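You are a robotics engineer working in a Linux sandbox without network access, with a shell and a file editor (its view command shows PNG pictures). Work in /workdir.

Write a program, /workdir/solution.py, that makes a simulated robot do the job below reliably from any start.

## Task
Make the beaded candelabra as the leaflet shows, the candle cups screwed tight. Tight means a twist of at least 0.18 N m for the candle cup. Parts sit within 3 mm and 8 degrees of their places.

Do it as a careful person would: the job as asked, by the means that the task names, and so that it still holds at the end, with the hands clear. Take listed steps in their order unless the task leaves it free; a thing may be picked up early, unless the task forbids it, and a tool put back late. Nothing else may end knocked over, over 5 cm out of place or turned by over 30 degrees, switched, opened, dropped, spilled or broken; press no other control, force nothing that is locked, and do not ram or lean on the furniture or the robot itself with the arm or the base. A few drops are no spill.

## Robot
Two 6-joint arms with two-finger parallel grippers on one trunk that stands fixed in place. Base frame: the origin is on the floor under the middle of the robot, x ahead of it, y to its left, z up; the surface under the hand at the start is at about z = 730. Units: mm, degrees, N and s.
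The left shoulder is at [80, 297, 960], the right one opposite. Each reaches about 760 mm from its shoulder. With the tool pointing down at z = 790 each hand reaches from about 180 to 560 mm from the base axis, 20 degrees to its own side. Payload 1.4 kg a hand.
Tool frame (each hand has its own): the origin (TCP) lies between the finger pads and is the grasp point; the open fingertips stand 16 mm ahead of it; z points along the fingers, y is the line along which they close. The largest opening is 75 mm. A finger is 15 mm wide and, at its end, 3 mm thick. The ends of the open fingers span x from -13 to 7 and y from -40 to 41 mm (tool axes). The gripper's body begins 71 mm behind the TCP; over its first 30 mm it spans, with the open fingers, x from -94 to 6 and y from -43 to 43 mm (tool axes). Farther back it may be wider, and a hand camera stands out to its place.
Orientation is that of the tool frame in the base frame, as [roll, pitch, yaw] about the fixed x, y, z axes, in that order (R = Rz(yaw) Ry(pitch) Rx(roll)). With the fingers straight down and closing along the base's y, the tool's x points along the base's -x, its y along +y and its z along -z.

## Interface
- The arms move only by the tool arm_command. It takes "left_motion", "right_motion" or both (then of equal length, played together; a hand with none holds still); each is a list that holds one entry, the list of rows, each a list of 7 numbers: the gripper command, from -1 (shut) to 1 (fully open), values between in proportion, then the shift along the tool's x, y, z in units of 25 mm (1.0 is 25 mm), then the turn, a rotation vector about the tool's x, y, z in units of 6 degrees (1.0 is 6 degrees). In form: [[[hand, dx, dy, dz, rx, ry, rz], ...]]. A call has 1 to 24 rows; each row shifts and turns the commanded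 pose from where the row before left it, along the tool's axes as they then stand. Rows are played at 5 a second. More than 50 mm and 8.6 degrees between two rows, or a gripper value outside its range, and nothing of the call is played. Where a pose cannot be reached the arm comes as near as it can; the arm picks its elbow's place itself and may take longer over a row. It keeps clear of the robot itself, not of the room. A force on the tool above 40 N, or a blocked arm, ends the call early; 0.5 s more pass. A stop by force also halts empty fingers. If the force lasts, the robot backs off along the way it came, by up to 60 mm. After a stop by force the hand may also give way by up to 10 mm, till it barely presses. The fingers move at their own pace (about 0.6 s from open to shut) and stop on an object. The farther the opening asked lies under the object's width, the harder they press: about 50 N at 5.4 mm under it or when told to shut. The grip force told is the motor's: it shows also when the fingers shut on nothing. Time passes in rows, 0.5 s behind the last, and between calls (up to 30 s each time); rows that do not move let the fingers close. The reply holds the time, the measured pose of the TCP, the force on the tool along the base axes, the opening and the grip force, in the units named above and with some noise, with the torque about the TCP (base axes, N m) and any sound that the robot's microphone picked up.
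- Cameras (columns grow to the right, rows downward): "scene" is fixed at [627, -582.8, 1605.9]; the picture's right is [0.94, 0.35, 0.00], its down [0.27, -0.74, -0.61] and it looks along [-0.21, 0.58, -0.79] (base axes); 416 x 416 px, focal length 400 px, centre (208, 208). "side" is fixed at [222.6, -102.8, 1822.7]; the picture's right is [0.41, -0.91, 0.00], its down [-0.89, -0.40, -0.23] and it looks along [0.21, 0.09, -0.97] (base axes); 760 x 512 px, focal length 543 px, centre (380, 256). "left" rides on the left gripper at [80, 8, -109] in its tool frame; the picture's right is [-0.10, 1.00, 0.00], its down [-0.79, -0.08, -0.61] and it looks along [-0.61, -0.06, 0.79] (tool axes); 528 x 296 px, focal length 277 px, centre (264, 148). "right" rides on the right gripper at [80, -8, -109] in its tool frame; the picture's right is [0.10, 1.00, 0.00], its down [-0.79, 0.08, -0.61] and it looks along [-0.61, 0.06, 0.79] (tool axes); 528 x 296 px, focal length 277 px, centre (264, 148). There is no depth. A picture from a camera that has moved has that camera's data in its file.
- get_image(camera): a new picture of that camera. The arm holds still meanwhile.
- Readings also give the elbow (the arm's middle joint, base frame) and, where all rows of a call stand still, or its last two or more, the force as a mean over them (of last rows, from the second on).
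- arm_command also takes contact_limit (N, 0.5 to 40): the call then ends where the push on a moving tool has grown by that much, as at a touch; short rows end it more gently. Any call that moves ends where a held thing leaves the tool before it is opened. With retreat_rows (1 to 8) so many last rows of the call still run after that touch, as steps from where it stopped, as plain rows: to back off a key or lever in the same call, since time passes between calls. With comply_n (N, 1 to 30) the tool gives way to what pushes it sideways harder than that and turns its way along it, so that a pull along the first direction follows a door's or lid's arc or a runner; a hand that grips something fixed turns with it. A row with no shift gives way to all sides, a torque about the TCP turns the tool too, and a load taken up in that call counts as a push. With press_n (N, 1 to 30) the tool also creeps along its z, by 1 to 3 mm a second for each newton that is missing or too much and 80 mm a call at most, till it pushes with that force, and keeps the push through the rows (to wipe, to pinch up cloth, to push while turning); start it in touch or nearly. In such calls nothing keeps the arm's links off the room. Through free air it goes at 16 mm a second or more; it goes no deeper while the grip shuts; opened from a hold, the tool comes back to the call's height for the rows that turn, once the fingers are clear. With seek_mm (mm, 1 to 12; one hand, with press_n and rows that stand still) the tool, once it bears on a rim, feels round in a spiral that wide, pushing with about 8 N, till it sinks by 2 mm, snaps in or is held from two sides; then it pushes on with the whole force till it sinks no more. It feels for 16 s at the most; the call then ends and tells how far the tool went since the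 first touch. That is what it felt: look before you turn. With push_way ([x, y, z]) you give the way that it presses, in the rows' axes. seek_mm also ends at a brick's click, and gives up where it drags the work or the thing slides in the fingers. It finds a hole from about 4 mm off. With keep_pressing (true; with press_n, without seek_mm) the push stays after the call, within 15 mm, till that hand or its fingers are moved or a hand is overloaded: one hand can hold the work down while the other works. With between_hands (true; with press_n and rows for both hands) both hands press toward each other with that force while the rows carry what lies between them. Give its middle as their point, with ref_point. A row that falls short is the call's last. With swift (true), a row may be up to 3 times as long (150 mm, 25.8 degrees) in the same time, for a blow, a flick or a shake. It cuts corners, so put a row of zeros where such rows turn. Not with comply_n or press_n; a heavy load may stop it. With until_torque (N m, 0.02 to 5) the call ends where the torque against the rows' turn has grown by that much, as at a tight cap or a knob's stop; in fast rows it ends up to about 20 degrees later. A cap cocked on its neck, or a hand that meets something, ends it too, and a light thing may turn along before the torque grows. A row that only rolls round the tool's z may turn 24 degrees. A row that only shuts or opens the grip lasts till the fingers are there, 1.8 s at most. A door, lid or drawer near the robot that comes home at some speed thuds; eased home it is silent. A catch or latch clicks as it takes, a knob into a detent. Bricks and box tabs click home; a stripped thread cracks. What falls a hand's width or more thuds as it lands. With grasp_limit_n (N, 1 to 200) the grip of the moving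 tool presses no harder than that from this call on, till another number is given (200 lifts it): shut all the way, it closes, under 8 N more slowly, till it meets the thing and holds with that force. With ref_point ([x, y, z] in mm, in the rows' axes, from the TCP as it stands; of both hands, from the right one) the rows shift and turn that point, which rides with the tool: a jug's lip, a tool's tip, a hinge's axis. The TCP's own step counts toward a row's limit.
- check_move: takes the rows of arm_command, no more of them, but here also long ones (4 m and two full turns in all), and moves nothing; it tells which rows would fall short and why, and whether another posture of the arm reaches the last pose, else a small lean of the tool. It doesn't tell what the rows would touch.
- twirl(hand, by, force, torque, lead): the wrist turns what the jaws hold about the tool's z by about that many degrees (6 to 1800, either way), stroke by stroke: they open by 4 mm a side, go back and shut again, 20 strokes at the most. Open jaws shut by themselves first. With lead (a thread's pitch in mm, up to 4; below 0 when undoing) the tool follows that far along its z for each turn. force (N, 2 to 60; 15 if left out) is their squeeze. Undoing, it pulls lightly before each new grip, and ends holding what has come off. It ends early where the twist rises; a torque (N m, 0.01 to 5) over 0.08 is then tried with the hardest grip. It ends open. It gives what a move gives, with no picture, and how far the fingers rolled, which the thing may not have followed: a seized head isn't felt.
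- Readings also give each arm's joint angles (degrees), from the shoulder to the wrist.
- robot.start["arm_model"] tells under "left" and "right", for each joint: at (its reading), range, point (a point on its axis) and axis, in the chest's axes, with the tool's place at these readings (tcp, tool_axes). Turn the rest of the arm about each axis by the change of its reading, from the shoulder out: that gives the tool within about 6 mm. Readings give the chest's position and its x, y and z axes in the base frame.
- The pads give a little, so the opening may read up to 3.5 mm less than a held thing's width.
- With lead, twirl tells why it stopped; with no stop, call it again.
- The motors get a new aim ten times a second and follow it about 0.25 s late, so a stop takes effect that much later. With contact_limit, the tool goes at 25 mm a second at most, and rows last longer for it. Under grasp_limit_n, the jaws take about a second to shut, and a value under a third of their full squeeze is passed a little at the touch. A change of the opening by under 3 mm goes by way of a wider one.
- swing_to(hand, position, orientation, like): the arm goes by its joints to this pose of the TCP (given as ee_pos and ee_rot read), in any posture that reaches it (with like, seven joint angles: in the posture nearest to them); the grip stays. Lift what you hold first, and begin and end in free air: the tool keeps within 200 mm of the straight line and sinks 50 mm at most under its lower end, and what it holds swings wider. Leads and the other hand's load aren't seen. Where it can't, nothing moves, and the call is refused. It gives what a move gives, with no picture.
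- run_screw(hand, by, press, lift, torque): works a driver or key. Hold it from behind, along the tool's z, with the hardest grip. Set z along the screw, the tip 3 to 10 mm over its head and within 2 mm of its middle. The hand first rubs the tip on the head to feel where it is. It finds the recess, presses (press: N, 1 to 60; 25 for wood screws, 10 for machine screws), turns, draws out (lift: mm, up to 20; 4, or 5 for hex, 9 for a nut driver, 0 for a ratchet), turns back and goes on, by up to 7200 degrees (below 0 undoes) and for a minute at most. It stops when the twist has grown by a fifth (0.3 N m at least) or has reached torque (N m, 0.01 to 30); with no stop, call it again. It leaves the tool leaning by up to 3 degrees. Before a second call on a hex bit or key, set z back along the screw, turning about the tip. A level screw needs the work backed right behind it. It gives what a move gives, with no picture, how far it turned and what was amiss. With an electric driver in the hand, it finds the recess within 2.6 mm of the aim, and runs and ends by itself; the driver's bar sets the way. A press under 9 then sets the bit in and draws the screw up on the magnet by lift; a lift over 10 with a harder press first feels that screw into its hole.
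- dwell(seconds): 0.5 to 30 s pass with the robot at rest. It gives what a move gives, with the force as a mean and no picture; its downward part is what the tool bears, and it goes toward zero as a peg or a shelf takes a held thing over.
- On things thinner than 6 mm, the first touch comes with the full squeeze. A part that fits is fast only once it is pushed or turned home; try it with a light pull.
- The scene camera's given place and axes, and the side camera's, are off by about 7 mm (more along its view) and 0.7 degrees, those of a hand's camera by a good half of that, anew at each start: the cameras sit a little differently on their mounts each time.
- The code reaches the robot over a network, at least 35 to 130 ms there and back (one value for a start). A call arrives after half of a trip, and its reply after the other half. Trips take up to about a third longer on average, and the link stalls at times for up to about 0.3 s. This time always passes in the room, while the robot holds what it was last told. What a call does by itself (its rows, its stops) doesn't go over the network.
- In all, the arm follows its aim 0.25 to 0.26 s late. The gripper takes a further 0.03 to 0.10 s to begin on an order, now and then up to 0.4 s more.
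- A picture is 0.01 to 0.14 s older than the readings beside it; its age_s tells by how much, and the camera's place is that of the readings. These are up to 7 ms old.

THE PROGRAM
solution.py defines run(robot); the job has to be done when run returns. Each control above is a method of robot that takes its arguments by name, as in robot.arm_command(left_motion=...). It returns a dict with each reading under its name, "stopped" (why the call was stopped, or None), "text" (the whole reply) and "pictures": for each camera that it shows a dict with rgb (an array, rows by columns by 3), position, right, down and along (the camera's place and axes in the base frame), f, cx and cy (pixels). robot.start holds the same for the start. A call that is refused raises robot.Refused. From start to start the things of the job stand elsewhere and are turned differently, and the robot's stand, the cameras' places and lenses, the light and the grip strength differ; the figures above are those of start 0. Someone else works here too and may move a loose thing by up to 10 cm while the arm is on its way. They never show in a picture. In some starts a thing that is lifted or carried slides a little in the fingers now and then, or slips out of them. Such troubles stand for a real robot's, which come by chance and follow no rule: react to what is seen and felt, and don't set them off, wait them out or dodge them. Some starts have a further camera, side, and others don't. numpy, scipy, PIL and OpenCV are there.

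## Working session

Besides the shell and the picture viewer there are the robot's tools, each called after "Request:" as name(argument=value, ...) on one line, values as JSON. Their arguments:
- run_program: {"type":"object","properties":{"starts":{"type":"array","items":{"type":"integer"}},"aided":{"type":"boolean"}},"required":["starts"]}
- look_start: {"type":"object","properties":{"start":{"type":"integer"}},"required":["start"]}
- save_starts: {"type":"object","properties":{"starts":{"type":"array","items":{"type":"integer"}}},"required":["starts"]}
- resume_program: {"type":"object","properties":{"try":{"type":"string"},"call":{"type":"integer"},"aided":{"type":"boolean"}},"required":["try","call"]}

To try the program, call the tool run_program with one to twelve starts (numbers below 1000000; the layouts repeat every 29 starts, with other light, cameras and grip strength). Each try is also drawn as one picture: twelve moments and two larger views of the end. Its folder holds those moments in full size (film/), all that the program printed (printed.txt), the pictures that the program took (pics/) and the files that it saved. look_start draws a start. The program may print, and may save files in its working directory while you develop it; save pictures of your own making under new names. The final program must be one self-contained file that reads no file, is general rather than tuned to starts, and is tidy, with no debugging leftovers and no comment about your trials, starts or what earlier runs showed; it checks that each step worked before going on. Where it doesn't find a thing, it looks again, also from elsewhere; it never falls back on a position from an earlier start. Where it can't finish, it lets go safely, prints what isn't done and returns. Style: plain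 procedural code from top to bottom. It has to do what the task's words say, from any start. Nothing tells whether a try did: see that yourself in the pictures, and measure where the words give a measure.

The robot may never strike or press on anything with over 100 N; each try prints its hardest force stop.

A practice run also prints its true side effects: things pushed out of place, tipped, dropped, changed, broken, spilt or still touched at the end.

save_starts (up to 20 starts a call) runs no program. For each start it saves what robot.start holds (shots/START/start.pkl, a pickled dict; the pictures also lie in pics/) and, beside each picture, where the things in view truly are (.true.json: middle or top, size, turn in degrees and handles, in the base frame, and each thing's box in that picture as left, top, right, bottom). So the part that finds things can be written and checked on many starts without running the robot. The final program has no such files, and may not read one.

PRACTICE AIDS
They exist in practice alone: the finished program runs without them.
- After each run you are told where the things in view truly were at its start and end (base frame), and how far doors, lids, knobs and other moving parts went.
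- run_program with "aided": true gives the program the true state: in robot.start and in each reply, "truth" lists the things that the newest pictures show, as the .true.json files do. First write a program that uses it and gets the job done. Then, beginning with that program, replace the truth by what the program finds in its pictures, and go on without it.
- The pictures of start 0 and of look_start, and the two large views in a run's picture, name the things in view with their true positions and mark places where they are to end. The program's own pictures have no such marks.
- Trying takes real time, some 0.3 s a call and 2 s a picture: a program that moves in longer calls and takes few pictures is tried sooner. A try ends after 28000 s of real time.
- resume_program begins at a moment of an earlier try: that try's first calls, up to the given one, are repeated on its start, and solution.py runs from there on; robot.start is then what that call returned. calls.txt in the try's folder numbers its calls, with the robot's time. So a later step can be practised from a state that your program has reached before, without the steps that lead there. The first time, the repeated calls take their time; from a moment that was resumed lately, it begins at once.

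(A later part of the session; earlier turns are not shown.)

Request:
run_program(starts=[43,44,50,55,34,35,30,53,51,29,38,36], aided=true)

```text
start 43: the program ran to its end; ended at 1144 s after 747 calls; force stops 0; side effects: none; picture: runs/015_start43/film.png
truly, at the start (base frame, mm): blue round bead middle [623.0, 42.0, 749.0], turned 122.0 degrees; white disc bead middle [626.0, -322.0, 745.0], turned -134.0 degrees; orange barrel bead middle [602.0, 271.0, 742.0], turned 120.0 degrees; drip dish middle [405.0, 280.0, 735.0], turned 130.0 degrees; green large round bead middle [309.0, -124.0, 743.0], turned -148.0 degrees; white disc bead middle [612.0, 130.0, 745.0], turned 96.0 degrees; red lantern bead middle [563.0, -337.0, 750.0], turned -8.0 degrees; orange barrel bead middle [584.0, 212.0, 751.0], turned 114.0 degrees; red lantern bead middle [606.0, -244.0, 749.0], turned 52.0 degrees; blue round bead middle [493.0, 300.0, 740.0], turned 110.0 degrees; drip dish middle [427.0, 110.0, 744.0], turned 90.0 degrees; blue round bead middle [428.0, -156.0, 749.0], turned 12.0 degrees; white disc bead middle [508.0, 100.0, 745.0], turned -165.0 degrees; orange barrel bead middle [584.0, -400.0, 742.0], turned -143.0 degrees; drip dish middle [318.0, -356.0, 735.0], turned -13.0 degrees; candle cup middle [427.0, -224.0, 757.0], turned -153.0 degrees
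truly, at the end (base frame, mm): blue round bead middle [532.0, -56.0, 873.0], turned 106.0 degrees; white disc bead middle [531.0, -134.0, 788.0], turned -89.0 degrees; orange barrel bead middle [532.0, -56.0, 831.0], turned 84.0 degrees; drip dish middle [532.0, 23.0, 823.0], turned 139.0 degrees; green large round bead middle [532.0, -56.0, 774.0], turned -156.0 degrees; white disc bead middle [532.0, -56.0, 793.0], turned 67.0 degrees; red lantern bead middle [532.0, -55.0, 853.0], turned 23.0 degrees; orange barrel bead middle [531.0, 23.0, 806.0], turned 105.0 degrees; red lantern bead middle [532.0, -56.0, 809.0], turned 73.0 degrees; blue round bead middle [531.0, 23.0, 771.0], turned 78.0 degrees; drip dish middle [532.0, -55.0, 889.0], turned -24.0 degrees; blue round bead middle [531.0, -134.0, 771.0], turned 11.0 degrees; white disc bead middle [532.0, 22.0, 788.0], turned -173.0 degrees; orange barrel bead middle [531.0, -133.0, 806.0], turned -114.0 degrees; drip dish middle [532.0, -133.0, 823.0], turned 42.0 degrees; candle cup middle [531.0, -134.0, 839.0], turned -176.0 degrees
Done: all parts are on their rods, and the three cups are tight.
end 1143.6 {-1: ['blue', 'white', 'orange', 'dish', 'cup'], 0: ['green', 'white', 'red', 'orange', 'red', 'blue', 'dish', 'cup'], 1: ['blue', 'white', 'orange', 'dish', 'cup']}

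start 44: the program ran to its end; ended at 1262 s after 840 calls; force stops 0; side effects: none; picture: runs/015_start44/film.png
truly, at the start (base frame, mm): blue round bead middle [444.0, 359.0, 749.0], turned -116.0 degrees; white disc bead middle [344.0, -203.0, 736.0], turned 167.0 degrees; orange barrel bead middle [615.0, 44.0, 751.0], turned -66.0 degrees; drip dish middle [595.0, 450.0, 735.0], turned 69.0 degrees; green large round bead middle [589.0, -221.0, 746.0], turned 80.0 degrees; white disc bead middle [327.0, 272.0, 736.0], turned -97.0 degrees; red lantern bead middle [428.0, -173.0, 749.0], turned -90.0 degrees; orange barrel bead middle [608.0, 340.0, 751.0], turned -2.0 degrees; red lantern bead middle [333.0, -130.0, 740.0], turned 31.0 degrees; blue round bead middle [362.0, 184.0, 740.0], turned 148.0 degrees; drip dish middle [463.0, 452.0, 735.0], turned 87.0 degrees; blue round bead middle [611.0, -104.0, 749.0], turned 62.0 degrees; white disc bead middle [440.0, 227.0, 745.0], turned -9.0 degrees; orange barrel bead middle [620.0, -11.0, 751.0], turned -58.0 degrees; drip dish middle [435.0, -86.0, 744.0], turned -40.0 degrees; candle cup middle [726.0, -151.0, 748.0], turned 88.0 degrees
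truly, at the end (base frame, mm): blue round bead middle [530.0, 171.0, 771.0], turned -117.0 degrees; white disc bead middle [529.0, 15.0, 788.0], turned -165.0 degrees; orange barrel bead middle [530.0, 94.0, 831.0], turned -79.0 degrees; drip dish middle [530.0, 16.0, 823.0], turned 32.0 degrees; green large round bead middle [530.0, 93.0, 774.0], turned 65.0 degrees; red lantern bead middle [530.0, 93.0, 853.0], turned -64.0 degrees; orange barrel bead middle [530.0, 171.0, 806.0], turned -22.0 degrees; red lantern bead middle [531.0, 93.0, 809.0], turned 63.0 degrees; blue round bead middle [530.0, 93.0, 873.0], turned 142.0 degrees; drip dish middle [530.0, 171.0, 823.0], turned 50.0 degrees; blue round bead middle [530.0, 15.0, 771.0], turned 75.0 degrees; orange barrel bead middle [530.0, 15.0, 806.0], turned -63.0 degrees; drip dish middle [530.0, 93.0, 889.0], turned -105.0 degrees; candle cup middle [530.0, 93.0, 905.0], turned 41.0 degrees; candle cup middle [530.0, 15.0, 839.0], turned -59.0 degrees; candle cup middle [531.0, 171.0, 839.0], turned -10.0 degrees
Done: all parts are on their rods, and the three cups are tight.
end 1262.0 {-1: ['blue', 'white', 'orange', 'dish', 'cup'], 0: ['green', 'white', 'red', 'orange', 'red', 'blue', 'dish', 'cup'], 1: ['blue', 'white', 'orange', 'dish', 'cup']}

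start 50: the program ran to its end; ended at 1065 s after 837 calls; force stops 0; side effects: none; picture: runs/015_start50/film.png
truly, at the start (base frame, mm): blue round bead middle [687.0, -32.0, 749.0], turned 102.0 degrees; white disc bead middle [488.0, -359.0, 736.0], turned 170.0 degrees; orange barrel bead middle [580.0, 170.0, 751.0], turned 1.0 degrees; drip dish middle [474.0, 236.0, 744.0], turned 126.0 degrees; green large round bead middle [691.0, -323.0, 743.0], turned -154.0 degrees; white disc bead middle [668.0, 24.0, 745.0], turned -31.0 degrees; red lantern bead middle [397.0, -13.0, 740.0], turned 165.0 degrees; orange barrel bead middle [421.0, 327.0, 742.0], turned -119.0 degrees; red lantern bead middle [352.0, -172.0, 740.0], turned 35.0 degrees; blue round bead middle [474.0, 163.0, 749.0], turned 52.0 degrees; drip dish middle [677.0, 367.0, 735.0], turned 151.0 degrees; blue round bead middle [548.0, -364.0, 740.0], turned 13.0 degrees; white disc bead middle [498.0, 337.0, 736.0], turned -159.0 degrees; orange barrel bead middle [534.0, -273.0, 751.0], turned 91.0 degrees; drip dish middle [546.0, -225.0, 744.0], turned -4.0 degrees; candle cup middle [484.0, -138.0, 757.0], turned 110.0 degrees
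truly, at the end (base frame, mm): blue round bead middle [691.0, -32.0, 749.0], turned 106.0 degrees; white disc bead middle [488.0, -359.0, 736.0], turned 170.0 degrees; orange barrel bead middle [581.0, 170.0, 751.0], turned 1.0 degrees; drip dish middle [475.0, 236.0, 744.0], turned 126.0 degrees; green large round bead middle [657.0, -13.0, 755.0], turned -89.0 degrees; white disc bead middle [669.0, 24.0, 745.0], turned -31.0 degrees; red lantern bead middle [397.0, -13.0, 740.0], turned 165.0 degrees; orange barrel bead middle [421.0, 327.0, 742.0], turned -119.0 degrees; red lantern bead middle [352.0, -172.0, 740.0], turned 35.0 degrees; blue round bead middle [583.0, 73.0, 771.0], turned 48.0 degrees; drip dish middle [677.0, 367.0, 735.0], turned 151.0 degrees; blue round bead middle [583.0, -83.0, 771.0], turned 43.0 degrees; white disc bead middle [498.0, 337.0, 736.0], turned -159.0 degrees; orange barrel bead middle [535.0, -273.0, 751.0], turned 91.0 degrees; drip dish middle [547.0, -225.0, 744.0], turned -4.0 degrees; candle cup middle [485.0, -138.0, 757.0], turned 111.0 degrees
Not done: green on the middle rod, white on the left rod, white on the right rod, white on the middle rod, orange on the left rod, orange on the right rod, red on the middle rod, orange on the middle rod, red on the middle rod, blue on the middle rod, dish on the left rod, dish on the right rod, dish on the middle rod, cup on the left rod, cup on the right rod, cup on the middle rod
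end 1065.1 {-1: ['blue'], 0: [], 1: ['blue']}

start 55: the program ran to its end; ended at 418 s after 357 calls; force stops 0; side effects: none; picture: runs/015_start55/film.png
truly, at the start (base frame, mm): blue round bead middle [404.0, 190.0, 740.0], turned -89.0 degrees; white disc bead middle [624.0, -189.0, 736.0], turned 176.0 degrees; orange barrel bead middle [692.0, 507.0, 742.0], turned 88.0 degrees; drip dish middle [676.0, 239.0, 744.0], turned 83.0 degrees; green large round bead middle [490.0, -43.0, 752.0], turned -55.0 degrees; white disc bead middle [414.0, 331.0, 736.0], turned -42.0 degrees; red lantern bead middle [506.0, 153.0, 749.0], turned 101.0 degrees; orange barrel bead middle [488.0, 409.0, 751.0], turned 135.0 degrees; red lantern bead middle [660.0, -37.0, 749.0], turned 114.0 degrees; blue round bead middle [474.0, 345.0, 749.0], turned -98.0 degrees; drip dish middle [680.0, 389.0, 744.0], turned 24.0 degrees; blue round bead middle [382.0, 33.0, 740.0], turned -9.0 degrees; white disc bead middle [408.0, 105.0, 736.0], turned -44.0 degrees; orange barrel bead middle [537.0, -126.0, 751.0], turned 41.0 degrees; drip dish middle [486.0, 58.0, 744.0], turned 169.0 degrees; candle cup middle [402.0, -21.0, 748.0], turned -93.0 degrees
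truly, at the end (base frame, mm): blue round bead middle [333.0, 75.0, 740.0], turned -112.0 degrees; white disc bead middle [624.0, -189.0, 736.0], turned 176.0 degrees; orange barrel bead middle [692.0, 507.0, 742.0], turned 88.0 degrees; drip dish middle [675.0, 239.0, 744.0], turned 83.0 degrees; green large round bead middle [489.0, -43.0, 752.0], turned -55.0 degrees; white disc bead middle [414.0, 331.0, 736.0], turned -42.0 degrees; red lantern bead middle [502.0, 152.0, 749.0], turned 91.0 degrees; orange barrel bead middle [488.0, 409.0, 751.0], turned 134.0 degrees; red lantern bead middle [659.0, -37.0, 749.0], turned 114.0 degrees; blue round bead middle [371.0, -75.0, 740.0], turned -156.0 degrees; drip dish middle [679.0, 389.0, 744.0], turned 24.0 degrees; blue round bead middle [382.0, 33.0, 740.0], turned -9.0 degrees; white disc bead middle [408.0, 105.0, 736.0], turned -44.0 degrees; orange barrel bead middle [536.0, -126.0, 751.0], turned 41.0 degrees; drip dish middle [474.0, 95.0, 744.0], turned 170.0 degrees; candle cup middle [402.0, -21.0, 748.0], turned -93.0 degrees
Not done: blue on the left rod, blue on the right rod, green on the middle rod, white on the left rod, white on the right rod, white on the middle rod, orange on the left rod, orange on the right rod, red on the middle rod, orange on the middle rod, red on the middle rod, blue on the middle rod, dish on the left rod, dish on the right rod, dish on the middle rod, cup on the left rod, cup on the right rod, cup on the middle rod
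end 417.6 {-1: [], 0: [], 1: []}

start 34: the program ran to its end; ended at 1173 s after 780 calls; force stops 0; side effects: none; picture: runs/015_start34/film.png
truly, at the start (base frame, mm): blue round bead middle [421.0, 57.0, 749.0], turned 91.0 degrees; white disc bead middle [598.0, -134.0, 745.0], turned 105.0 degrees; orange barrel bead middle [460.0, -159.0, 751.0], turned 133.0 degrees; drip dish middle [346.0, 25.0, 735.0], turned 131.0 degrees; green large round bead middle [597.0, -299.0, 752.0], turned -104.0 degrees; white disc bead middle [743.0, 210.0, 736.0], turned -138.0 degrees; red lantern bead middle [455.0, -337.0, 749.0], turned -113.0 degrees; orange barrel bead middle [373.0, 191.0, 740.0], turned -81.0 degrees; red lantern bead middle [447.0, -96.0, 749.0], turned -103.0 degrees; blue round bead middle [487.0, 133.0, 749.0], turned 31.0 degrees; drip dish middle [635.0, 126.0, 744.0], turned -6.0 degrees; blue round bead middle [638.0, -187.0, 749.0], turned -65.0 degrees; white disc bead middle [438.0, 138.0, 745.0], turned 107.0 degrees; orange barrel bead middle [514.0, -209.0, 751.0], turned 54.0 degrees; drip dish middle [639.0, -404.0, 735.0], turned 35.0 degrees; candle cup middle [397.0, -414.0, 748.0], turned 67.0 degrees
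truly, at the end (base frame, mm): blue round bead middle [529.0, -55.0, 873.0], turned 93.0 degrees; white disc bead middle [526.0, -132.0, 788.0], turned 117.0 degrees; orange barrel bead middle [532.0, 24.0, 806.0], turned 137.0 degrees; drip dish middle [530.0, -54.0, 889.0], turned 33.0 degrees; green large round bead middle [530.0, -54.0, 774.0], turned -80.0 degrees; white disc bead middle [530.0, -54.0, 793.0], turned 177.0 degrees; red lantern bead middle [529.0, -55.0, 853.0], turned -84.0 degrees; orange barrel bead middle [529.0, -54.0, 831.0], turned -169.0 degrees; red lantern bead middle [529.0, -54.0, 809.0], turned -107.0 degrees; blue round bead middle [532.0, 24.0, 771.0], turned 19.0 degrees; drip dish middle [533.0, 24.0, 823.0], turned -20.0 degrees; blue round bead middle [526.0, -132.0, 771.0], turned -59.0 degrees; white disc bead middle [532.0, 24.0, 788.0], turned 90.0 degrees; orange barrel bead middle [526.0, -132.0, 806.0], turned 58.0 degrees; drip dish middle [526.0, -132.0, 823.0], turned 62.0 degrees; candle cup middle [526.0, -132.0, 839.0], turned 71.0 degrees
Done: all parts are on their rods, and the three cups are tight.
end 1173.2 {-1: ['blue', 'white', 'orange', 'dish', 'cup'], 0: ['green', 'white', 'red', 'orange', 'red', 'blue', 'dish', 'cup'], 1: ['blue', 'white', 'orange', 'dish', 'cup']}

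start 35: the program ran to its end; ended at 530 s after 417 calls; force stops 0; side effects: none; picture: runs/015_start35/film.png
truly, at the start (base frame, mm): blue round bead middle [350.0, 43.0, 740.0], turned -76.0 degrees; white disc bead middle [557.0, -321.0, 736.0], turned 122.0 degrees; orange barrel bead middle [532.0, 313.0, 751.0], turned 134.0 degrees; drip dish middle [544.0, 414.0, 735.0], turned -173.0 degrees; green large round bead middle [380.0, -298.0, 743.0], turned -139.0 degrees; white disc bead middle [636.0, 44.0, 745.0], turned -90.0 degrees; red lantern bead middle [440.0, 38.0, 749.0], turned 178.0 degrees; orange barrel bead middle [698.0, 381.0, 742.0], turned 69.0 degrees; red lantern bead middle [382.0, -162.0, 742.0], turned 55.0 degrees; blue round bead middle [460.0, 393.0, 740.0], turned 67.0 degrees; drip dish middle [754.0, 298.0, 735.0], turned 44.0 degrees; blue round bead middle [730.0, -281.0, 740.0], turned -73.0 degrees; white disc bead middle [344.0, 239.0, 736.0], turned 75.0 degrees; orange barrel bead middle [414.0, -75.0, 751.0], turned -90.0 degrees; drip dish middle [476.0, -120.0, 744.0], turned 34.0 degrees; candle cup middle [649.0, -35.0, 757.0], turned 5.0 degrees
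truly, at the end (base frame, mm): blue round bead middle [530.0, 44.0, 873.0], turned -90.0 degrees; white disc bead middle [530.0, -33.0, 788.0], turned 154.0 degrees; orange barrel bead middle [531.0, 45.0, 831.0], turned 127.0 degrees; drip dish middle [530.0, 123.0, 823.0], turned 153.0 degrees; green large round bead middle [530.0, 45.0, 774.0], turned -127.0 degrees; white disc bead middle [530.0, 45.0, 793.0], turned -96.0 degrees; red lantern bead middle [530.0, 45.0, 809.0], turned 173.0 degrees; orange barrel bead middle [530.0, 123.0, 806.0], turned 41.0 degrees; red lantern bead middle [530.0, 44.0, 853.0], turned 90.0 degrees; blue round bead middle [530.0, 123.0, 771.0], turned 33.0 degrees; drip dish middle [754.0, 298.0, 735.0], turned 44.0 degrees; blue round bead middle [531.0, -32.0, 771.0], turned -44.0 degrees; white disc bead middle [530.0, 123.0, 788.0], turned 53.0 degrees; orange barrel bead middle [531.0, -33.0, 806.0], turned -69.0 degrees; drip dish middle [530.0, -33.0, 823.0], turned 36.0 degrees; candle cup middle [649.0, -35.0, 757.0], turned 5.0 degrees
Not done: dish on the middle rod, cup on the left rod, cup on the right rod, cup on the middle rod
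end 529.9 {-1: ['blue', 'white', 'orange', 'dish'], 0: ['green', 'white', 'red', 'orange', 'red', 'blue'], 1: ['blue', 'white', 'orange', 'dish']}

start 30: the program ran to its end; ended at 1111 s after 766 calls; force stops 0; side effects: none; picture: runs/015_start30/film.png
truly, at the start (base frame, mm): blue round bead middle [382.0, 180.0, 743.0], turned -56.0 degrees; white disc bead middle [555.0, -276.0, 745.0], turned 34.0 degrees; orange barrel bead middle [369.0, -24.0, 742.0], turned 57.0 degrees; drip dish middle [499.0, 299.0, 735.0], turned 110.0 degrees; green large round bead middle [645.0, -96.0, 752.0], turned -10.0 degrees; white disc bead middle [578.0, 161.0, 745.0], turned 178.0 degrees; red lantern bead middle [360.0, -126.0, 740.0], turned 45.0 degrees; orange barrel bead middle [412.0, 54.0, 751.0], turned 31.0 degrees; red lantern bead middle [646.0, -10.0, 749.0], turned -72.0 degrees; blue round bead middle [457.0, -47.0, 749.0], turned -16.0 degrees; drip dish middle [666.0, 277.0, 735.0], turned 106.0 degrees; blue round bead middle [453.0, -259.0, 749.0], turned -12.0 degrees; white disc bead middle [348.0, 70.0, 736.0], turned 14.0 degrees; orange barrel bead middle [574.0, -416.0, 742.0], turned 100.0 degrees; drip dish middle [537.0, -206.0, 744.0], turned 90.0 degrees; candle cup middle [444.0, -160.0, 757.0], turned -178.0 degrees
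truly, at the end (base frame, mm): white disc bead middle [534.0, -135.0, 788.0], turned 45.0 degrees; orange barrel bead middle [544.0, -58.0, 831.0], turned 58.0 degrees; drip dish middle [554.0, 20.0, 823.0], turned 72.0 degrees; green large round bead middle [545.0, -58.0, 774.0], turned 17.0 degrees; white disc bead middle [553.0, 20.0, 788.0], turned 155.0 degrees; red lantern bead middle [545.0, -58.0, 809.0], turned 35.0 degrees; orange barrel bead middle [553.0, 19.0, 806.0], turned 49.0 degrees; red lantern bead middle [544.0, -58.0, 853.0], turned -55.0 degrees; blue round bead middle [553.0, 19.0, 771.0], turned -13.0 degrees; drip dish middle [544.0, -58.0, 889.0], turned 10.0 degrees; blue round bead middle [534.0, -136.0, 771.0], turned -6.0 degrees; white disc bead middle [544.0, -58.0, 793.0], turned -17.0 degrees; orange barrel bead middle [534.0, -135.0, 806.0], turned 122.0 degrees; drip dish middle [534.0, -136.0, 823.0], turned 56.0 degrees; candle cup middle [554.0, 19.0, 839.0], turned 167.0 degrees; candle cup middle [535.0, -136.0, 839.0], turned -98.0 degrees
Done: all parts are on their rods, and the three cups are tight.
end 1110.9 {-1: ['blue', 'white', 'orange', 'dish', 'cup'], 0: ['green', 'white', 'red', 'orange', 'red', 'blue', 'dish', 'cup'], 1: ['blue', 'white', 'orange', 'dish', 'cup']}

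start 53: the program ran to its end; ended at 1186 s after 783 calls; force stops 0; side effects: none; picture: runs/015_start53/film.png
truly, at the start (base frame, mm): blue round bead middle [504.0, 403.0, 740.0], turned -90.0 degrees; white disc bead middle [448.0, -287.0, 736.0], turned -70.0 degrees; orange barrel bead middle [562.0, 417.0, 742.0], turned -31.0 degrees; drip dish middle [432.0, 265.0, 744.0], turned 26.0 degrees; green large round bead middle [347.0, -122.0, 743.0], turned -68.0 degrees; white disc bead middle [441.0, 208.0, 745.0], turned 86.0 degrees; red lantern bead middle [363.0, -60.0, 740.0], turned 93.0 degrees; orange barrel bead middle [629.0, 281.0, 751.0], turned 53.0 degrees; red lantern bead middle [449.0, 149.0, 749.0], turned -38.0 degrees; blue round bead middle [610.0, 89.0, 749.0], turned 7.0 degrees; drip dish middle [434.0, -16.0, 744.0], turned 8.0 degrees; blue round bead middle [642.0, -161.0, 749.0], turned 41.0 degrees; white disc bead middle [500.0, -124.0, 745.0], turned -168.0 degrees; orange barrel bead middle [592.0, -319.0, 742.0], turned -124.0 degrees; drip dish middle [635.0, -27.0, 744.0], turned 60.0 degrees; candle cup middle [722.0, -229.0, 748.0], turned -101.0 degrees
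truly, at the end (base frame, mm): blue round bead middle [532.0, 122.0, 771.0], turned -125.0 degrees; white disc bead middle [531.0, -34.0, 788.0], turned -43.0 degrees; orange barrel bead middle [531.0, 122.0, 806.0], turned -66.0 degrees; drip dish middle [532.0, 122.0, 823.0], turned 9.0 degrees; green large round bead middle [532.0, 44.0, 774.0], turned -65.0 degrees; white disc bead middle [531.0, 122.0, 788.0], turned 78.0 degrees; red lantern bead middle [531.0, 44.0, 853.0], turned 100.0 degrees; orange barrel bead middle [531.0, 43.0, 831.0], turned 25.0 degrees; red lantern bead middle [531.0, 43.0, 809.0], turned -51.0 degrees; blue round bead middle [531.0, 44.0, 873.0], turned 7.0 degrees; drip dish middle [531.0, -34.0, 823.0], turned 23.0 degrees; blue round bead middle [531.0, -34.0, 771.0], turned 68.0 degrees; white disc bead middle [531.0, 44.0, 793.0], turned -153.0 degrees; orange barrel bead middle [531.0, -34.0, 806.0], turned -93.0 degrees; drip dish middle [531.0, 44.0, 889.0], turned -25.0 degrees; candle cup middle [531.0, -34.0, 839.0], turned -102.0 degrees
Done: all parts are on their rods, and the three cups are tight.
end 1185.8 {-1: ['blue', 'white', 'orange', 'dish', 'cup'], 0: ['green', 'white', 'red', 'orange', 'red', 'blue', 'dish', 'cup'], 1: ['blue', 'white', 'orange', 'dish', 'cup']}

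start 51: the program ran to its end; ended at 1183 s after 781 calls; force stops 0; side effects: none; picture: runs/015_start51/film.png
truly, at the start (base frame, mm): blue round bead middle [603.0, 74.0, 749.0], turned -152.0 degrees; white disc bead middle [611.0, -272.0, 736.0], turned -45.0 degrees; orange barrel bead middle [429.0, 366.0, 751.0], turned -136.0 degrees; drip dish middle [546.0, 446.0, 735.0], turned 25.0 degrees; green large round bead middle [478.0, -67.0, 752.0], turned -34.0 degrees; white disc bead middle [432.0, 313.0, 745.0], turned 57.0 degrees; red lantern bead middle [460.0, -255.0, 740.0], turned 7.0 degrees; orange barrel bead middle [735.0, 337.0, 742.0], turned 144.0 degrees; red lantern bead middle [444.0, 35.0, 749.0], turned -85.0 degrees; blue round bead middle [535.0, 377.0, 750.0], turned -142.0 degrees; drip dish middle [331.0, 275.0, 735.0], turned 153.0 degrees; blue round bead middle [572.0, -68.0, 749.0], turned -134.0 degrees; white disc bead middle [598.0, 124.0, 745.0], turned -72.0 degrees; orange barrel bead middle [424.0, 110.0, 751.0], turned -2.0 degrees; drip dish middle [279.0, -4.0, 735.0], turned -15.0 degrees; candle cup middle [425.0, -134.0, 757.0], turned -88.0 degrees
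truly, at the end (base frame, mm): blue round bead middle [530.0, 93.0, 873.0], turned -161.0 degrees; white disc bead middle [530.0, 14.0, 788.0], turned -13.0 degrees; orange barrel bead middle [530.0, 171.0, 806.0], turned 162.0 degrees; drip dish middle [531.0, 171.0, 823.0], turned -7.0 degrees; green large round bead middle [530.0, 92.0, 774.0], turned -18.0 degrees; white disc bead middle [530.0, 170.0, 788.0], turned 39.0 degrees; red lantern bead middle [530.0, 92.0, 853.0], turned 38.0 degrees; orange barrel bead middle [530.0, 93.0, 831.0], turned 116.0 degrees; red lantern bead middle [530.0, 93.0, 809.0], turned -76.0 degrees; blue round bead middle [530.0, 170.0, 771.0], turned -158.0 degrees; drip dish middle [530.0, 93.0, 889.0], turned 13.0 degrees; blue round bead middle [530.0, 15.0, 771.0], turned -131.0 degrees; white disc bead middle [531.0, 92.0, 793.0], turned -64.0 degrees; orange barrel bead middle [530.0, 15.0, 806.0], turned -5.0 degrees; drip dish middle [530.0, 15.0, 823.0], turned 30.0 degrees; candle cup middle [530.0, 15.0, 839.0], turned -90.0 degrees
Done: all parts are on their rods, and the three cups are tight.
end 1182.6 {-1: ['blue', 'white', 'orange', 'dish', 'cup'], 0: ['green', 'white', 'red', 'orange', 'red', 'blue', 'dish', 'cup'], 1: ['blue', 'white', 'orange', 'dish', 'cup']}

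start 29: the program ran to its end; ended at 595 s after 475 calls; force stops 0; side effects: none; picture: runs/015_start29/film.png
truly, at the start (base frame, mm): blue round bead middle [417.0, 413.0, 740.0], turned 80.0 degrees; white disc bead middle [588.0, -223.0, 745.0], turned 21.0 degrees; orange barrel bead middle [621.0, -12.0, 751.0], turned -116.0 degrees; drip dish middle [425.0, 153.0, 744.0], turned -60.0 degrees; green large round bead middle [338.0, 110.0, 743.0], turned -71.0 degrees; white disc bead middle [499.0, 316.0, 745.0], turned -90.0 degrees; red lantern bead middle [323.0, -234.0, 740.0], turned 121.0 degrees; orange barrel bead middle [715.0, 338.0, 742.0], turned -127.0 degrees; red lantern bead middle [413.0, -214.0, 749.0], turned -125.0 degrees; blue round bead middle [420.0, 231.0, 749.0], turned 114.0 degrees; drip dish middle [632.0, 59.0, 744.0], turned -5.0 degrees; blue round bead middle [484.0, -103.0, 749.0], turned 2.0 degrees; white disc bead middle [321.0, -53.0, 736.0], turned 45.0 degrees; orange barrel bead middle [412.0, -78.0, 751.0], turned 0.0 degrees; drip dish middle [729.0, -256.0, 735.0], turned -63.0 degrees; candle cup middle [444.0, 88.0, 757.0], turned -157.0 degrees
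truly, at the end (base frame, mm): blue round bead middle [530.0, 124.0, 771.0], turned 43.0 degrees; white disc bead middle [530.0, 45.0, 793.0], turned 13.0 degrees; orange barrel bead middle [530.0, 45.0, 831.0], turned -107.0 degrees; drip dish middle [530.0, 124.0, 823.0], turned -70.0 degrees; green large round bead middle [530.0, 45.0, 774.0], turned -65.0 degrees; white disc bead middle [529.0, 123.0, 788.0], turned -164.0 degrees; red lantern bead middle [529.0, 46.0, 853.0], turned 155.0 degrees; orange barrel bead middle [530.0, 123.0, 806.0], turned -138.0 degrees; red lantern bead middle [530.0, 45.0, 809.0], turned -91.0 degrees; blue round bead middle [530.0, 46.0, 873.0], turned 96.0 degrees; drip dish middle [530.0, -33.0, 823.0], turned 43.0 degrees; blue round bead middle [530.0, -33.0, 771.0], turned 22.0 degrees; white disc bead middle [530.0, -32.0, 788.0], turned 64.0 degrees; orange barrel bead middle [530.0, -33.0, 806.0], turned 22.0 degrees; drip dish middle [775.0, -248.0, 735.0], turned -142.0 degrees; candle cup middle [444.0, 88.0, 757.0], turned -157.0 degrees
Not done: dish on the middle rod, cup on the left rod, cup on the right rod, cup on the middle rod
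end 594.7 {-1: ['blue', 'white', 'orange', 'dish'], 0: ['green', 'white', 'red', 'orange', 'red', 'blue'], 1: ['blue', 'white', 'orange', 'dish']}

start 38: the program ran to its end; ended at 1111 s after 773 calls; force stops 0; side effects: none; picture: runs/015_start38/film.png
truly, at the start (base frame, mm): blue round bead middle [456.0, 288.0, 749.0], turned -56.0 degrees; white disc bead middle [507.0, -179.0, 745.0], turned 93.0 degrees; orange barrel bead middle [462.0, 155.0, 751.0], turned 36.0 degrees; drip dish middle [583.0, 403.0, 735.0], turned 52.0 degrees; green large round bead middle [515.0, -110.0, 752.0], turned -120.0 degrees; white disc bead middle [376.0, 125.0, 736.0], turned 128.0 degrees; red lantern bead middle [598.0, 84.0, 749.0], turned 95.0 degrees; orange barrel bead middle [437.0, 103.0, 751.0], turned 91.0 degrees; red lantern bead middle [341.0, 55.0, 740.0], turned 85.0 degrees; blue round bead middle [455.0, 221.0, 749.0], turned 100.0 degrees; drip dish middle [347.0, 207.0, 735.0], turned 83.0 degrees; blue round bead middle [542.0, -316.0, 740.0], turned -38.0 degrees; white disc bead middle [459.0, 44.0, 745.0], turned 75.0 degrees; orange barrel bead middle [424.0, -32.0, 751.0], turned 90.0 degrees; drip dish middle [425.0, -154.0, 744.0], turned 18.0 degrees; candle cup middle [617.0, -67.0, 757.0], turned 16.0 degrees
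truly, at the end (base frame, mm): blue round bead middle [534.0, 122.0, 771.0], turned -75.0 degrees; white disc bead middle [532.0, -34.0, 788.0], turned 105.0 degrees; orange barrel bead middle [533.0, 122.0, 806.0], turned 33.0 degrees; drip dish middle [533.0, 123.0, 823.0], turned 19.0 degrees; green large round bead middle [533.0, 44.0, 774.0], turned -108.0 degrees; white disc bead middle [533.0, 45.0, 793.0], turned 104.0 degrees; red lantern bead middle [532.0, 45.0, 853.0], turned 110.0 degrees; orange barrel bead middle [532.0, 45.0, 831.0], turned 88.0 degrees; red lantern bead middle [532.0, 44.0, 809.0], turned 96.0 degrees; blue round bead middle [532.0, 45.0, 873.0], turned 79.0 degrees; drip dish middle [532.0, 45.0, 889.0], turned 55.0 degrees; blue round bead middle [533.0, -33.0, 771.0], turned -8.0 degrees; white disc bead middle [533.0, 122.0, 788.0], turned 87.0 degrees; orange barrel bead middle [532.0, -33.0, 806.0], turned 83.0 degrees; drip dish middle [532.0, -33.0, 823.0], turned 42.0 degrees; candle cup middle [532.0, -34.0, 839.0], turned -21.0 degrees
Done: all parts are on their rods, and the three cups are tight.
end 1111.4 {-1: ['blue', 'white', 'orange', 'dish', 'cup'], 0: ['green', 'white', 'red', 'orange', 'red', 'blue', 'dish', 'cup'], 1: ['blue', 'white', 'orange', 'dish', 'cup']}

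start 36: the program ran to its end; ended at 1120 s after 762 calls; force stops 0; side effects: none; picture: runs/015_start36/film.png
truly, at the start (base frame, mm): blue round bead middle [627.0, -107.0, 749.0], turned 91.0 degrees; white disc bead middle [308.0, -232.0, 736.0], turned 68.0 degrees; orange barrel bead middle [413.0, -37.0, 751.0], turned -117.0 degrees; drip dish middle [631.0, 93.0, 744.0], turned 112.0 degrees; green large round bead middle [553.0, -375.0, 743.0], turned -146.0 degrees; white disc bead middle [624.0, 320.0, 736.0], turned -136.0 degrees; red lantern bead middle [628.0, -426.0, 740.0], turned 83.0 degrees; orange barrel bead middle [618.0, 194.0, 751.0], turned -174.0 degrees; red lantern bead middle [460.0, -170.0, 749.0], turned -176.0 degrees; blue round bead middle [486.0, 314.0, 740.0], turned -176.0 degrees; drip dish middle [338.0, -21.0, 735.0], turned -18.0 degrees; blue round bead middle [461.0, -94.0, 749.0], turned 12.0 degrees; white disc bead middle [427.0, 169.0, 745.0], turned 10.0 degrees; orange barrel bead middle [429.0, -332.0, 751.0], turned 31.0 degrees; drip dish middle [355.0, -98.0, 735.0], turned 80.0 degrees; candle cup middle [508.0, -427.0, 748.0], turned -110.0 degrees
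truly, at the end (base frame, mm): blue round bead middle [530.0, -134.0, 771.0], turned 79.0 degrees; white disc bead middle [530.0, -134.0, 788.0], turned 89.0 degrees; orange barrel bead middle [531.0, -56.0, 831.0], turned -104.0 degrees; drip dish middle [531.0, 21.0, 823.0], turned 101.0 degrees; green large round bead middle [530.0, -56.0, 774.0], turned -46.0 degrees; white disc bead middle [531.0, 22.0, 788.0], turned -172.0 degrees; red lantern bead middle [531.0, -57.0, 853.0], turned 122.0 degrees; orange barrel bead middle [530.0, 21.0, 806.0], turned 165.0 degrees; red lantern bead middle [531.0, -56.0, 809.0], turned -167.0 degrees; blue round bead middle [531.0, 22.0, 771.0], turned 151.0 degrees; drip dish middle [531.0, -57.0, 889.0], turned -37.0 degrees; blue round bead middle [531.0, -57.0, 873.0], turned 11.0 degrees; white disc bead middle [530.0, -56.0, 793.0], turned -6.0 degrees; orange barrel bead middle [530.0, -135.0, 806.0], turned -11.0 degrees; drip dish middle [530.0, -135.0, 823.0], turned 63.0 degrees; candle cup middle [530.0, -135.0, 839.0], turned -110.0 degrees
Done: all parts are on their rods, and the three cups are tight.
end 1119.7 {-1: ['blue', 'white', 'orange', 'dish', 'cup'], 0: ['green', 'white', 'red', 'orange', 'red', 'blue', 'dish', 'cup'], 1: ['blue', 'white', 'orange', 'dish', 'cup']}
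```

```bash
cd /workdir && cut -c1-210 runs/015_start55/out.txt | head -70
```

```text
  56.2 #56 calibrated True (array([ 581.6,  146. ,    0.2]), array([ 177., -258.,  159.]), {}, [('orange', 0.96), ('orange', 0.95), ('orange', 0.95)])
  56.2 #56    [ 0.1  0.2 -0.1 -3.7 -0.9 -1.8  0.2 -0.5 -0.3  0.4 -0.2  0.  -0.1 -0.  -0.  -0.3  0.1  0.4  0.4 -0.1 -1.1  0.   3.1 -0.7  0.1  0. ]
  56.2 #56    [ 0.3  0.7  0.6  2.7  1.   2.1 -0.2  0.5  0.4 -0.2 -0.7 -0.2  0.1  0.  -0.1 -0.6 -0.   0.6  0.2  0.6 -0.9  2.8 -4.2  0.2 -0.1  0. ]
  56.2 #56 PLAN cup () left [ 687.9  105.8  756.9] h7 t50 lift 0 cost 2.8 onto None
  68.3 #59  look v26 1.08 moved [ 0.9 -0.8 -0.9] axis [ 0.  0.  1.] 
  72.6 #63  close v27 True [ 3.2 -1.  -0.3]  elbow 26
  74.9 #65  take [  5.8   0.   10.7] w 25.7
  74.9 #66  held v28 0.75 [  2.7   0.5  10.6] lean [-2.6 -0.1] 
  74.9 #66 PUT (array([ 325.3,    4.4,  757.1]), -48, array([-0.,  0.,  1.]))
  80.2 #69  held v29 0.87 [  0.4   0.3  13.2] lean [ 0.9 -1.1] 
  86.3 #73 PLAN 0 () None
  86.3 #73 PLAN blue (1,) left [ 474.2  346.3  749.5] h6 t32 lift 0 cost 0.2 onto -8
  90.7 #76  look v30 1.04 moved [ 0.8 -1.5 -0.2] axis [ 0.  0.  1.] err [ 2.1 -0.2  0.3] tilt 0
  94.0 #79  close v31 True [ 0.1 -0.8  0. ] err [ 2.3 -0.7  0.2] tilt 0 elbow 117
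  96.1 #81  take [ 2.6  0.   7.5] w 25.1
  99.8 #85  held v32 1.07 [ 1.6 -0.2  6.2] lean [-0.8 -0.3] err [ 0.5  0.3 -0.9] tilt 0
  99.8 #85  rod 0.07 [-2.6 -4.4 -3.3] hl [-1.9 -4.7 -3.3]
  99.8 #85  base v32 0.16 [ 581.6  146.     0.2] [ 0.  0.  0.]
  99.8 #85  rod 0.07 [-2.6 -4.4 -3.3] hl [-1.9 -4.7 -3.3]
  99.8 #86  held v33 1.09 [ 1.6 -0.2  6.1] lean [-1.2 -0.4] err [ 0.4  0.3 -0.7] tilt 0
  99.8 #86 PUT (array([369. , -73.4, 746.8]), -50, array([-0.,  0.,  1.]))
 105.8 #90  held v34 1.14 [ 1.6 -0.3  6.3] lean [-1.1  1.2] err [-0.4  0.3 -0.2] tilt 1
 111.9 #94 PLAN blue (1,) left [ 404.6  190.8  740.6] h-18 t32 lift 0 cost 0.2 onto 4
 115.6 #97  look v35 1.08 moved [ 1.1 -1.8  0.3] axis [ 0.  0.  1.] err [ 1.7 -1.   1. ] tilt 0
 118.8 #100  close v36 True [ 0.2 -0.5  0.3] err [ 1.8 -1.6  0.8] tilt 0 elbow 132
 121.0 #102  take [ 3.3 -0.   8. ] w 25.1
 124.0 #105  held v37 1.10 [ 3.  -0.3  7.6] lean [-0.7 -0. ] err [ 1.   1.3 -0.7] tilt 0
 124.0 #105  rod 0.01 [-1.2 -3.1 -4.9] hl [-1.4 -3.1 -4.9]
 124.0 #105  base v37 0.07 [ 581.6  146.     0.2] [ 0.  0.  0.]
 124.0 #105  rod 0.01 [-1.2 -3.1 -4.9] hl [-1.4 -3.1 -4.9]
 124.0 #106  held v38 1.10 [ 3.  -0.3  7.5] lean [-1.  -0.2] err [ 1.4  0.4 -1.3] tilt 0
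 124.0 #106 PUT (array([ 329.1,   76.1,  748.6]), -40, array([-0.,  0.,  1.]))
 126.9 #108  held v39 1.10 [ 3.2 -0.3  7.2] lean [-1.3  0.6] err [ 0.1 -0.5  0.9] tilt 0
 130.6 #110   stop sink<put_down stopped in row 7 (left hand): the force on the tool changed by as much as was asked; the comman p [ 329.3   76.   749.4] F [-0.2, -0.5, 2.1] w 25.1
 132.9 #112 PLAN blue (1,) left [ 330.    75.   740.5] h-40 t32 lift 0 cost 0.2 onto -20
 134.0 #114  look v40 1.07 moved [ 0.8 -0.3 -0. ] axis [ 0.  0.  1.] err [ 0.8 -1.2  0.5] tilt 0
 137.3 #117  close v41 True [ 0.5 -0.1  0.5] err [ 0.5 -1.1  0.6] tilt 0 elbow 135
 139.9 #119  take [ 3.1  0.   7.8] w 25.1
 143.2 #122  held v42 0.97 [ 3.  -0.1  7.2] lean [-0.3 -0.1] err [ 0.4 -1.3 -1.3] tilt 0
 143.2 #122  rod 0.05 [-1.1  0.3 -4. ] hl [-1.1 -0.1 -4. ]
 143.2 #122  base v42 0.18 [ 581.6  146.     0.2] [ 0.  0.  0.]
 143.2 #122  rod 0.05 [-1.1  0.3 -4. ] hl [-1.1 -0.1 -4. ]
 143.2 #123  held v43 0.96 [ 3.1 -0.1  7. ] lean [-0.4 -0. ] err [ 0.2 -1.2 -1.2] tilt 0
 143.2 #123 PUT (array([ 329.3,   75.7,  748.2]), -40, array([-0.,  0.,  1.]))
 146.2 #125  held v44 1.11 [ 3.2 -0.3  6.8] lean [-0.9  1.4] err [-0.  -0.7  1.5] tilt 1
 150.0 #127   stop sink<put_down stopped in row 7 (left hand): the force on the tool changed by as much as was asked; the comman p [ 329.6   74.6  749. ] F [0.6, 0.1, 1.0] w 25.1
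 152.3 #129 PLAN blue (1,) left [ 330.1   73.8  740.5] h-40 t32 lift 0 cost 0.2 onto 16
 153.4 #131  look v45 1.08 moved [ 0.3  0.   0.3] axis [ 0.  0.  1.] err [ 0.4 -2.2  0.8] tilt 0
 156.7 #134  close v46 True [ 0.4  0.5  1. ] err [ 0.3 -2.2  1. ] tilt 0 elbow 135
 159.4 #136  take [ 2.6 -0.   8.5] w 25.1
 162.7 #139  held v47 1.01 [ 2.1 -0.   8.4] lean [-1.  -0.5] err [ 1.4  0.1 -1. ] tilt 0
 162.7 #139  rod -0.04 [-2.9  5.  -2.3] hl [-1.4  5.6 -2.3]
 162.7 #139  base v47 0.10 [ 581.6  146.     0.2] [ 0.  0.  0.]
 162.7 #139  rod -0.04 [-2.9  5.  -2.3] hl [-1.4  5.6 -2.3]
 162.7 #140  held v48 1.02 [ 2.  -0.   8.5] lean [-1.6 -0.7] err [ 1.5  0.2 -0.9] tilt 0
 162.7 #140 PUT (array([ 327.9,   76.8,  749. ]), -40, array([-0.,  0.,  1.]))
 165.8 #142  held v49 1.10 [ 2.2 -0.3  8.1] lean [-1.4  1.2] err [ 0.3 -0.2  1.3] tilt 1
 169.5 #144   stop sink<put_down stopped in row 7 (left hand): the force on the tool changed by as much as was asked; the comman p [ 329.    77.2  749.6] F [0.2, -1.1, 1.5] w 25.1
 171.8 #146 PLAN blue (1,) left [ 330.7   75.5  740.5] h-40 t32 lift 0 cost 0.2 onto -32
 173.0 #148  look v50 1.08 moved [ 0.9 -0.2 -0.2] axis [ 0.  0.  1.] err [ 1.6 -1.7  0.3] tilt 0
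 176.3 #151  close v51 True [-0.1  0.1  0.7] err [ 1.5 -1.6  0.5] tilt 0 elbow 135
 178.4 #153  take [ 2.7  0.   7.8] w 25.1
 181.7 #156  held v52 1.02 [ 2.2 -0.3  7.2] lean [ 0.5  0.1] err [ 0.8 -1.  -0.8] tilt 0
 181.7 #156  rod 0.03 [-2.  -4.   2.2] hl [ 0.5 -4.4  2.2]
 181.7 #156  base v52 0.19 [ 581.6  146.     0.2] [ 0.  0.  0.]
 181.7 #156  rod 0.03 [-2.  -4.   2.2] hl [ 0.5 -4.4  2.2]
 181.7 #157  held v53 1.01 [ 2.2 -0.3  7.2] lean [ 0.6  0.3] err [ 0.8 -1.1 -0.6] tilt 0
 181.7 #157 PUT (array([ 328.7,   76.4,  747.8]), -40, array([ 0., -0.,  1.]))
 184.8 #159  held v54 1.10 [ 2.2 -0.3  7. ] lean [ 0.1  0.6] err [ 0.9 -0.7  1.2] tilt 0
 188.6 #161   stop sink<put_down stopped in row 7 (left hand): the force on the tool changed by as much as was asked; the comman p [ 331.8   75.3  748.6] F [0.2, -0.7, 1.9] w 25.1
```

```bash
cd /workdir && cut -c1-200 runs/015_start50/out.txt | sed -n 1,75p
```

```text
  59.0 #56 calibrated True (array([580.8,  -3.6,   0.3]), array([ 168., -189.,  228.]), {}, [('orange', 0.94), ('orange', 0.93), ('white', 0.82)])
  59.0 #56    [ 0.3  0.5  0.2 -2.8 -1.3 -1.   0.2 -1.1 -0.8  0.1 -0.6  0.   0.1  0.1 -0.  -0.5 -0.1  0.7  0.1  0.1 -5.4  0.9  7.  -0.2  0.   0.2]
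  59.0 #56    [ 0.1  0.4  0.3 -0.3  1.  -1.5 -0.2  1.1  0.3  0.  -0.5 -0.   0.  -0.  -0.1 -0.3  0.1  0.3  0.1  0.2  6.5 -3.1 -7.5  0.2 -0.1  0.1]
  59.0 #56 PLAN green () right [ 691.  -320.9  742. ] h-2 t38 lift 8 cost 9.1 onto None
  69.2 #58  look v26 1.00 moved [ 3.1 -0.  -2.4] axis [ 0.  0.  1.] err [ 3.   2.  -3.4] tilt 0
  73.6 #62  close v27 True [ 2.4  0.2  2.7] err [ 3.1  2.  -3.6] tilt 0 elbow 47
  76.3 #64  take [10.3 -0.  12.1] w 25.6
  76.3 #65  held v28 1.00 [ 13.1   0.3   9.8] lean [ 2.1 -0.6] err [ 2.7  2.2 -2.1] tilt 3
  76.3 #65 PUT (array([ 333.1,    3. ,  759.1]), 48, array([ 0.,  0.,  1.]))
  78.2 #66 TEXT ['heard: thud']
  78.2 #66   stop travel<put_down stopped in row 5 (right hand): the held thing left the tool; the commanded pose is now the meas p [ 659.5 -319.8  922.2] F [3.0, -0.1, 0.7] w 0.0
 140.7 #123 SEARCHED [ 659.5 -319.8  739. ] {} [('green', array([ 492.7, -456.4,  743.2]), array([ 0.,  0.,  1.]), 0.98)]
 140.7 #123 PLAN 0 () None
 140.7 #123 PLAN blue (1,) left [ 473.5  164.   749.6] h-18 t32 lift 0 cost 0.2 onto -23
 147.3 #126  look v55 1.07 moved [ 0.2 -0.1 -0.8] axis [ 0.  0.  1.] err [-0.4  1.  -0.3] tilt 0
 150.7 #129  close v56 True [ 0.7 -0.6  0.2] err [-0.1  0.1 -0.6] tilt 0 elbow 113
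 152.9 #131  take [ 2.1 -0.   8.3] w 25.1
 155.7 #134  held v57 1.01 [ 2.4 -0.1  8.4] lean [-0.1  0.6] err [ 0.2 -1.9 -2.7] tilt 0
 155.7 #134  rod 0.60 [-0.7 -3.  -2.4] hl [ 0.6 -3.1 -2.4]
 161.9 #138  FEEL blue True [  0.8   0.6 -12.8] F [0.2, -0.3, 0.7]
 167.3 #142  seen v58 0.85 -0.7 err [ 0.4  1.4 -0.5] tilt 0
 167.3 #142 == FIT blue 1 True cpu 13
 167.3 #142 PLAN blue (-1,) right [ 548.6 -362.5  740.4] h-7 t32 lift 0 cost 0.2 onto 23
 173.1 #145  look v59 1.07 moved [ 0.6  0.4 -1.1] axis [ 0.  0.  1.] err [ 1.2  1.9 -0.7] tilt 0
 176.7 #148  close v60 True [ 1.   0.9 -0.6] err [ 2.4  2.4 -1.6] tilt 0 elbow 98
 179.3 #150  take [ 2.1  0.   8.3] w 26.0
 183.9 #154  held v61 1.01 [ 2.3  0.2  7.5] lean [ 0.8 -0.1] err [ 1.   2.4 -2.6] tilt 0
 183.9 #154  rod 0.62 [-1.6  0.6 -1.2] hl [-1.3  1.1 -1.2]
 190.0 #158  FEEL blue True [  0.4   0.5 -12.7] F [0.8, 0.0, 0.8]
 195.4 #162  seen v62 0.77 -0.7 err [ 1.2  1.4 -0.5] tilt 0
 195.4 #162 == FIT blue -1 True cpu 13
 195.4 #162 PLAN green (0,) right [ 492.7 -456.4  743.2] h-20 t38 lift 0 cost 0.2 onto 30
 199.6 #165  look v63 0.94 moved [ 0.9  2.1  0.2] axis [ 0.  0.  1.] err [ 4.6  1.8 -2.6] tilt 77
 203.0 #168  close v64 True [-0.4  0.  -0.1] err [ 4.5  1.7 -2.4] tilt 77 elbow 116
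 205.1 #170  take [ 2.  -0.   6.6] w 31.6
 209.7 #173  held v65 1.02 [ 2.5  0.3  5.9] lean [ 1.3 -0.5] err [ 2.   1.8 -2.6] tilt 77
 209.7 #173  rod 0.54 [-0.5 -0.2 -2.5] hl [-0.6  0.1 -2.5]
 215.8 #177  FEEL green False [11.3 -1.8  1.8] F [-5.9, -3.2, 11.6]
 218.4 #180  held v66 1.04 [ 3.   0.2  5.1] lean [ 3.1 -0.3] err [ 0.3  2.3 -1.5] tilt 78
 218.4 #180  rod 0.54 [-1.   1.5 -2. ] hl [-0.1  1.8 -2. ]
 224.7 #184  FEEL green False [ 5.6 -0.8  0.9] F [-5.5, -3.1, 10.6]
 227.1 #187  held v67 1.05 [ 3.2  0.1  4.9] lean [ 4.1 -0.1] err [-0.   3.6 -1. ] tilt 78
 227.1 #187  rod 0.56 [-1.6  2.  -1.4] hl [-0.4  2.5 -1.4]
 233.6 #191   stop feel_for_tip<thread stopped in row 3 (right hand): the force on the tool changed by as much as was asked; the comma p [ 582.6    0.1  917.8] F [2.6, 1.7, 3.7] w 31.6
 233.6 #191  FEEL green False [ 4.   0.3  2.9] F [2.6, 1.7, 3.7]
 235.4 #194  held v68 1.07 [ 3.3  0.1  4.6] lean [ 4.2 -0.5] err [ 0.2  2.6 -0.7] tilt 77
 235.4 #194  rod 0.58 [-1.1  1.1 -1.5] hl [-0.5  1.5 -1.5]
 241.8 #198  FEEL green False [ 14.   -0.1 -11.3] F [-6.1, -4.2, -0.3]
 244.8 #201  held v69 1.07 [ 3.4  0.1  4.4] lean [ 5.1 -0.6] err [-0.2  2.  -1.2] tilt 77
 244.8 #201  rod 0.59 [-0.8  0.9 -1.8] hl [-0.3  1.2 -1.8]
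 251.1 #205  FEEL green False [ 7.   1.1  1.3] F [-6.6, -3.2, 10.1]
 253.5 #208  held v70 1.02 [ 3.4  0.2  4.5] lean [ 5.1 -0.8] err [ 0.3  1.9 -0.9] tilt 78
 253.5 #208  rod 0.58 [-0.5  0.8 -0.9] hl [-0.1  0.9 -0.9]
 259.7 #212  FEEL green False [ 2.4  0.3  0.9] F [-2.1, -1.0, 9.4]
 261.8 #215  held v71 1.05 [ 3.4  0.1  4.3] lean [ 5.9 -0.9] err [-0.1  1.  -1.3] tilt 78
 261.8 #215  rod 0.57 [-0.4  0.2 -2.1] hl [-0.2  0.4 -2.1]
 268.2 #219  FEEL green False [ 7.2 -2.7  1.7] F [-6.3, -3.2, 10.1]
 270.7 #222  held v72 1.02 [ 3.4  0.2  4.5] lean [ 5.6 -1.4] err [-1.4  3.  -1.3] tilt 78
 270.7 #222  rod 0.58 [-1.6  2.3 -1.2] hl [-0.3  2.8 -1.2]
 277.2 #226  FEEL green False [13.6 -0.1 -8.3] F [1.1, 1.6, 1.2]
 279.9 #229  held v73 1.05 [ 3.5  0.1  4.3] lean [ 6.2 -1.2] err [ 0.1  2.2 -0.2] tilt 78
 279.9 #229 PUT (array([329.8,  -0.4, 749.3]), 48, array([ 0.1, -0.1,  1. ]))
 284.6 #232  held v74 0.99 [ 3.2  0.   4.9] lean [ 3.  -1.6] err [-0.4  2.5  0.2] tilt 73
 288.5 #234   stop sink<put_down stopped in row 7 (right hand): the force on the tool changed by as much as was asked; the comma p [ 334.9    3.2  751.5] F [-0.3, 0.0, -0.3] w 31.6
 290.9 #236 PLAN green (0,) right [ 335.7    4.   743. ] h48 t38 lift 0 cost 0.2 onto 42
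 291.9 #238  look v75 0.92 moved [ 2.3  1.9  1.1] axis [ 0.  0.  1.] err [ 0.1  2.9 -1.9] tilt 77
 295.2 #241  close v76 True [-0.1 -0.6 -0.1] err [ 0.9  2.9 -1.7] tilt 77 elbow 129
 297.9 #243  take [ 2.5  0.   6.9] w 31.6
 302.9 #247  held v77 0.93 [ 2.3  0.3  6. ] lean [ 0.7  0.6] err [-0.2  4.6 -2.4] tilt 77
 302.9 #247  rod 0.55 [-2.2  1.6 -1.5] hl [-0.6  2.6 -1.5]
 309.2 #251  FEEL green False [ 6.9 -1.8  0.1] F [-5.8, -4.1, 10.6]
 311.7 #254  held v78 0.96 [ 2.4  0.2  6. ] lean [ 1.9  1.7] err [ 0.5  4.2 -1.2] tilt 78
 311.7 #254  rod 0.57 [-1.4  1.6 -0.8] hl [ 0.   2.1 -0.8]
 317.9 #258  FEEL green False [ 6.4 -2.1 -0.5] F [-6.3, -2.6, 10.1]
 320.5 #261  held v79 0.97 [ 2.6  0.2  5.7] lean [ 3.   2.6] err [ 0.7  3.4 -1.2] tilt 78
```

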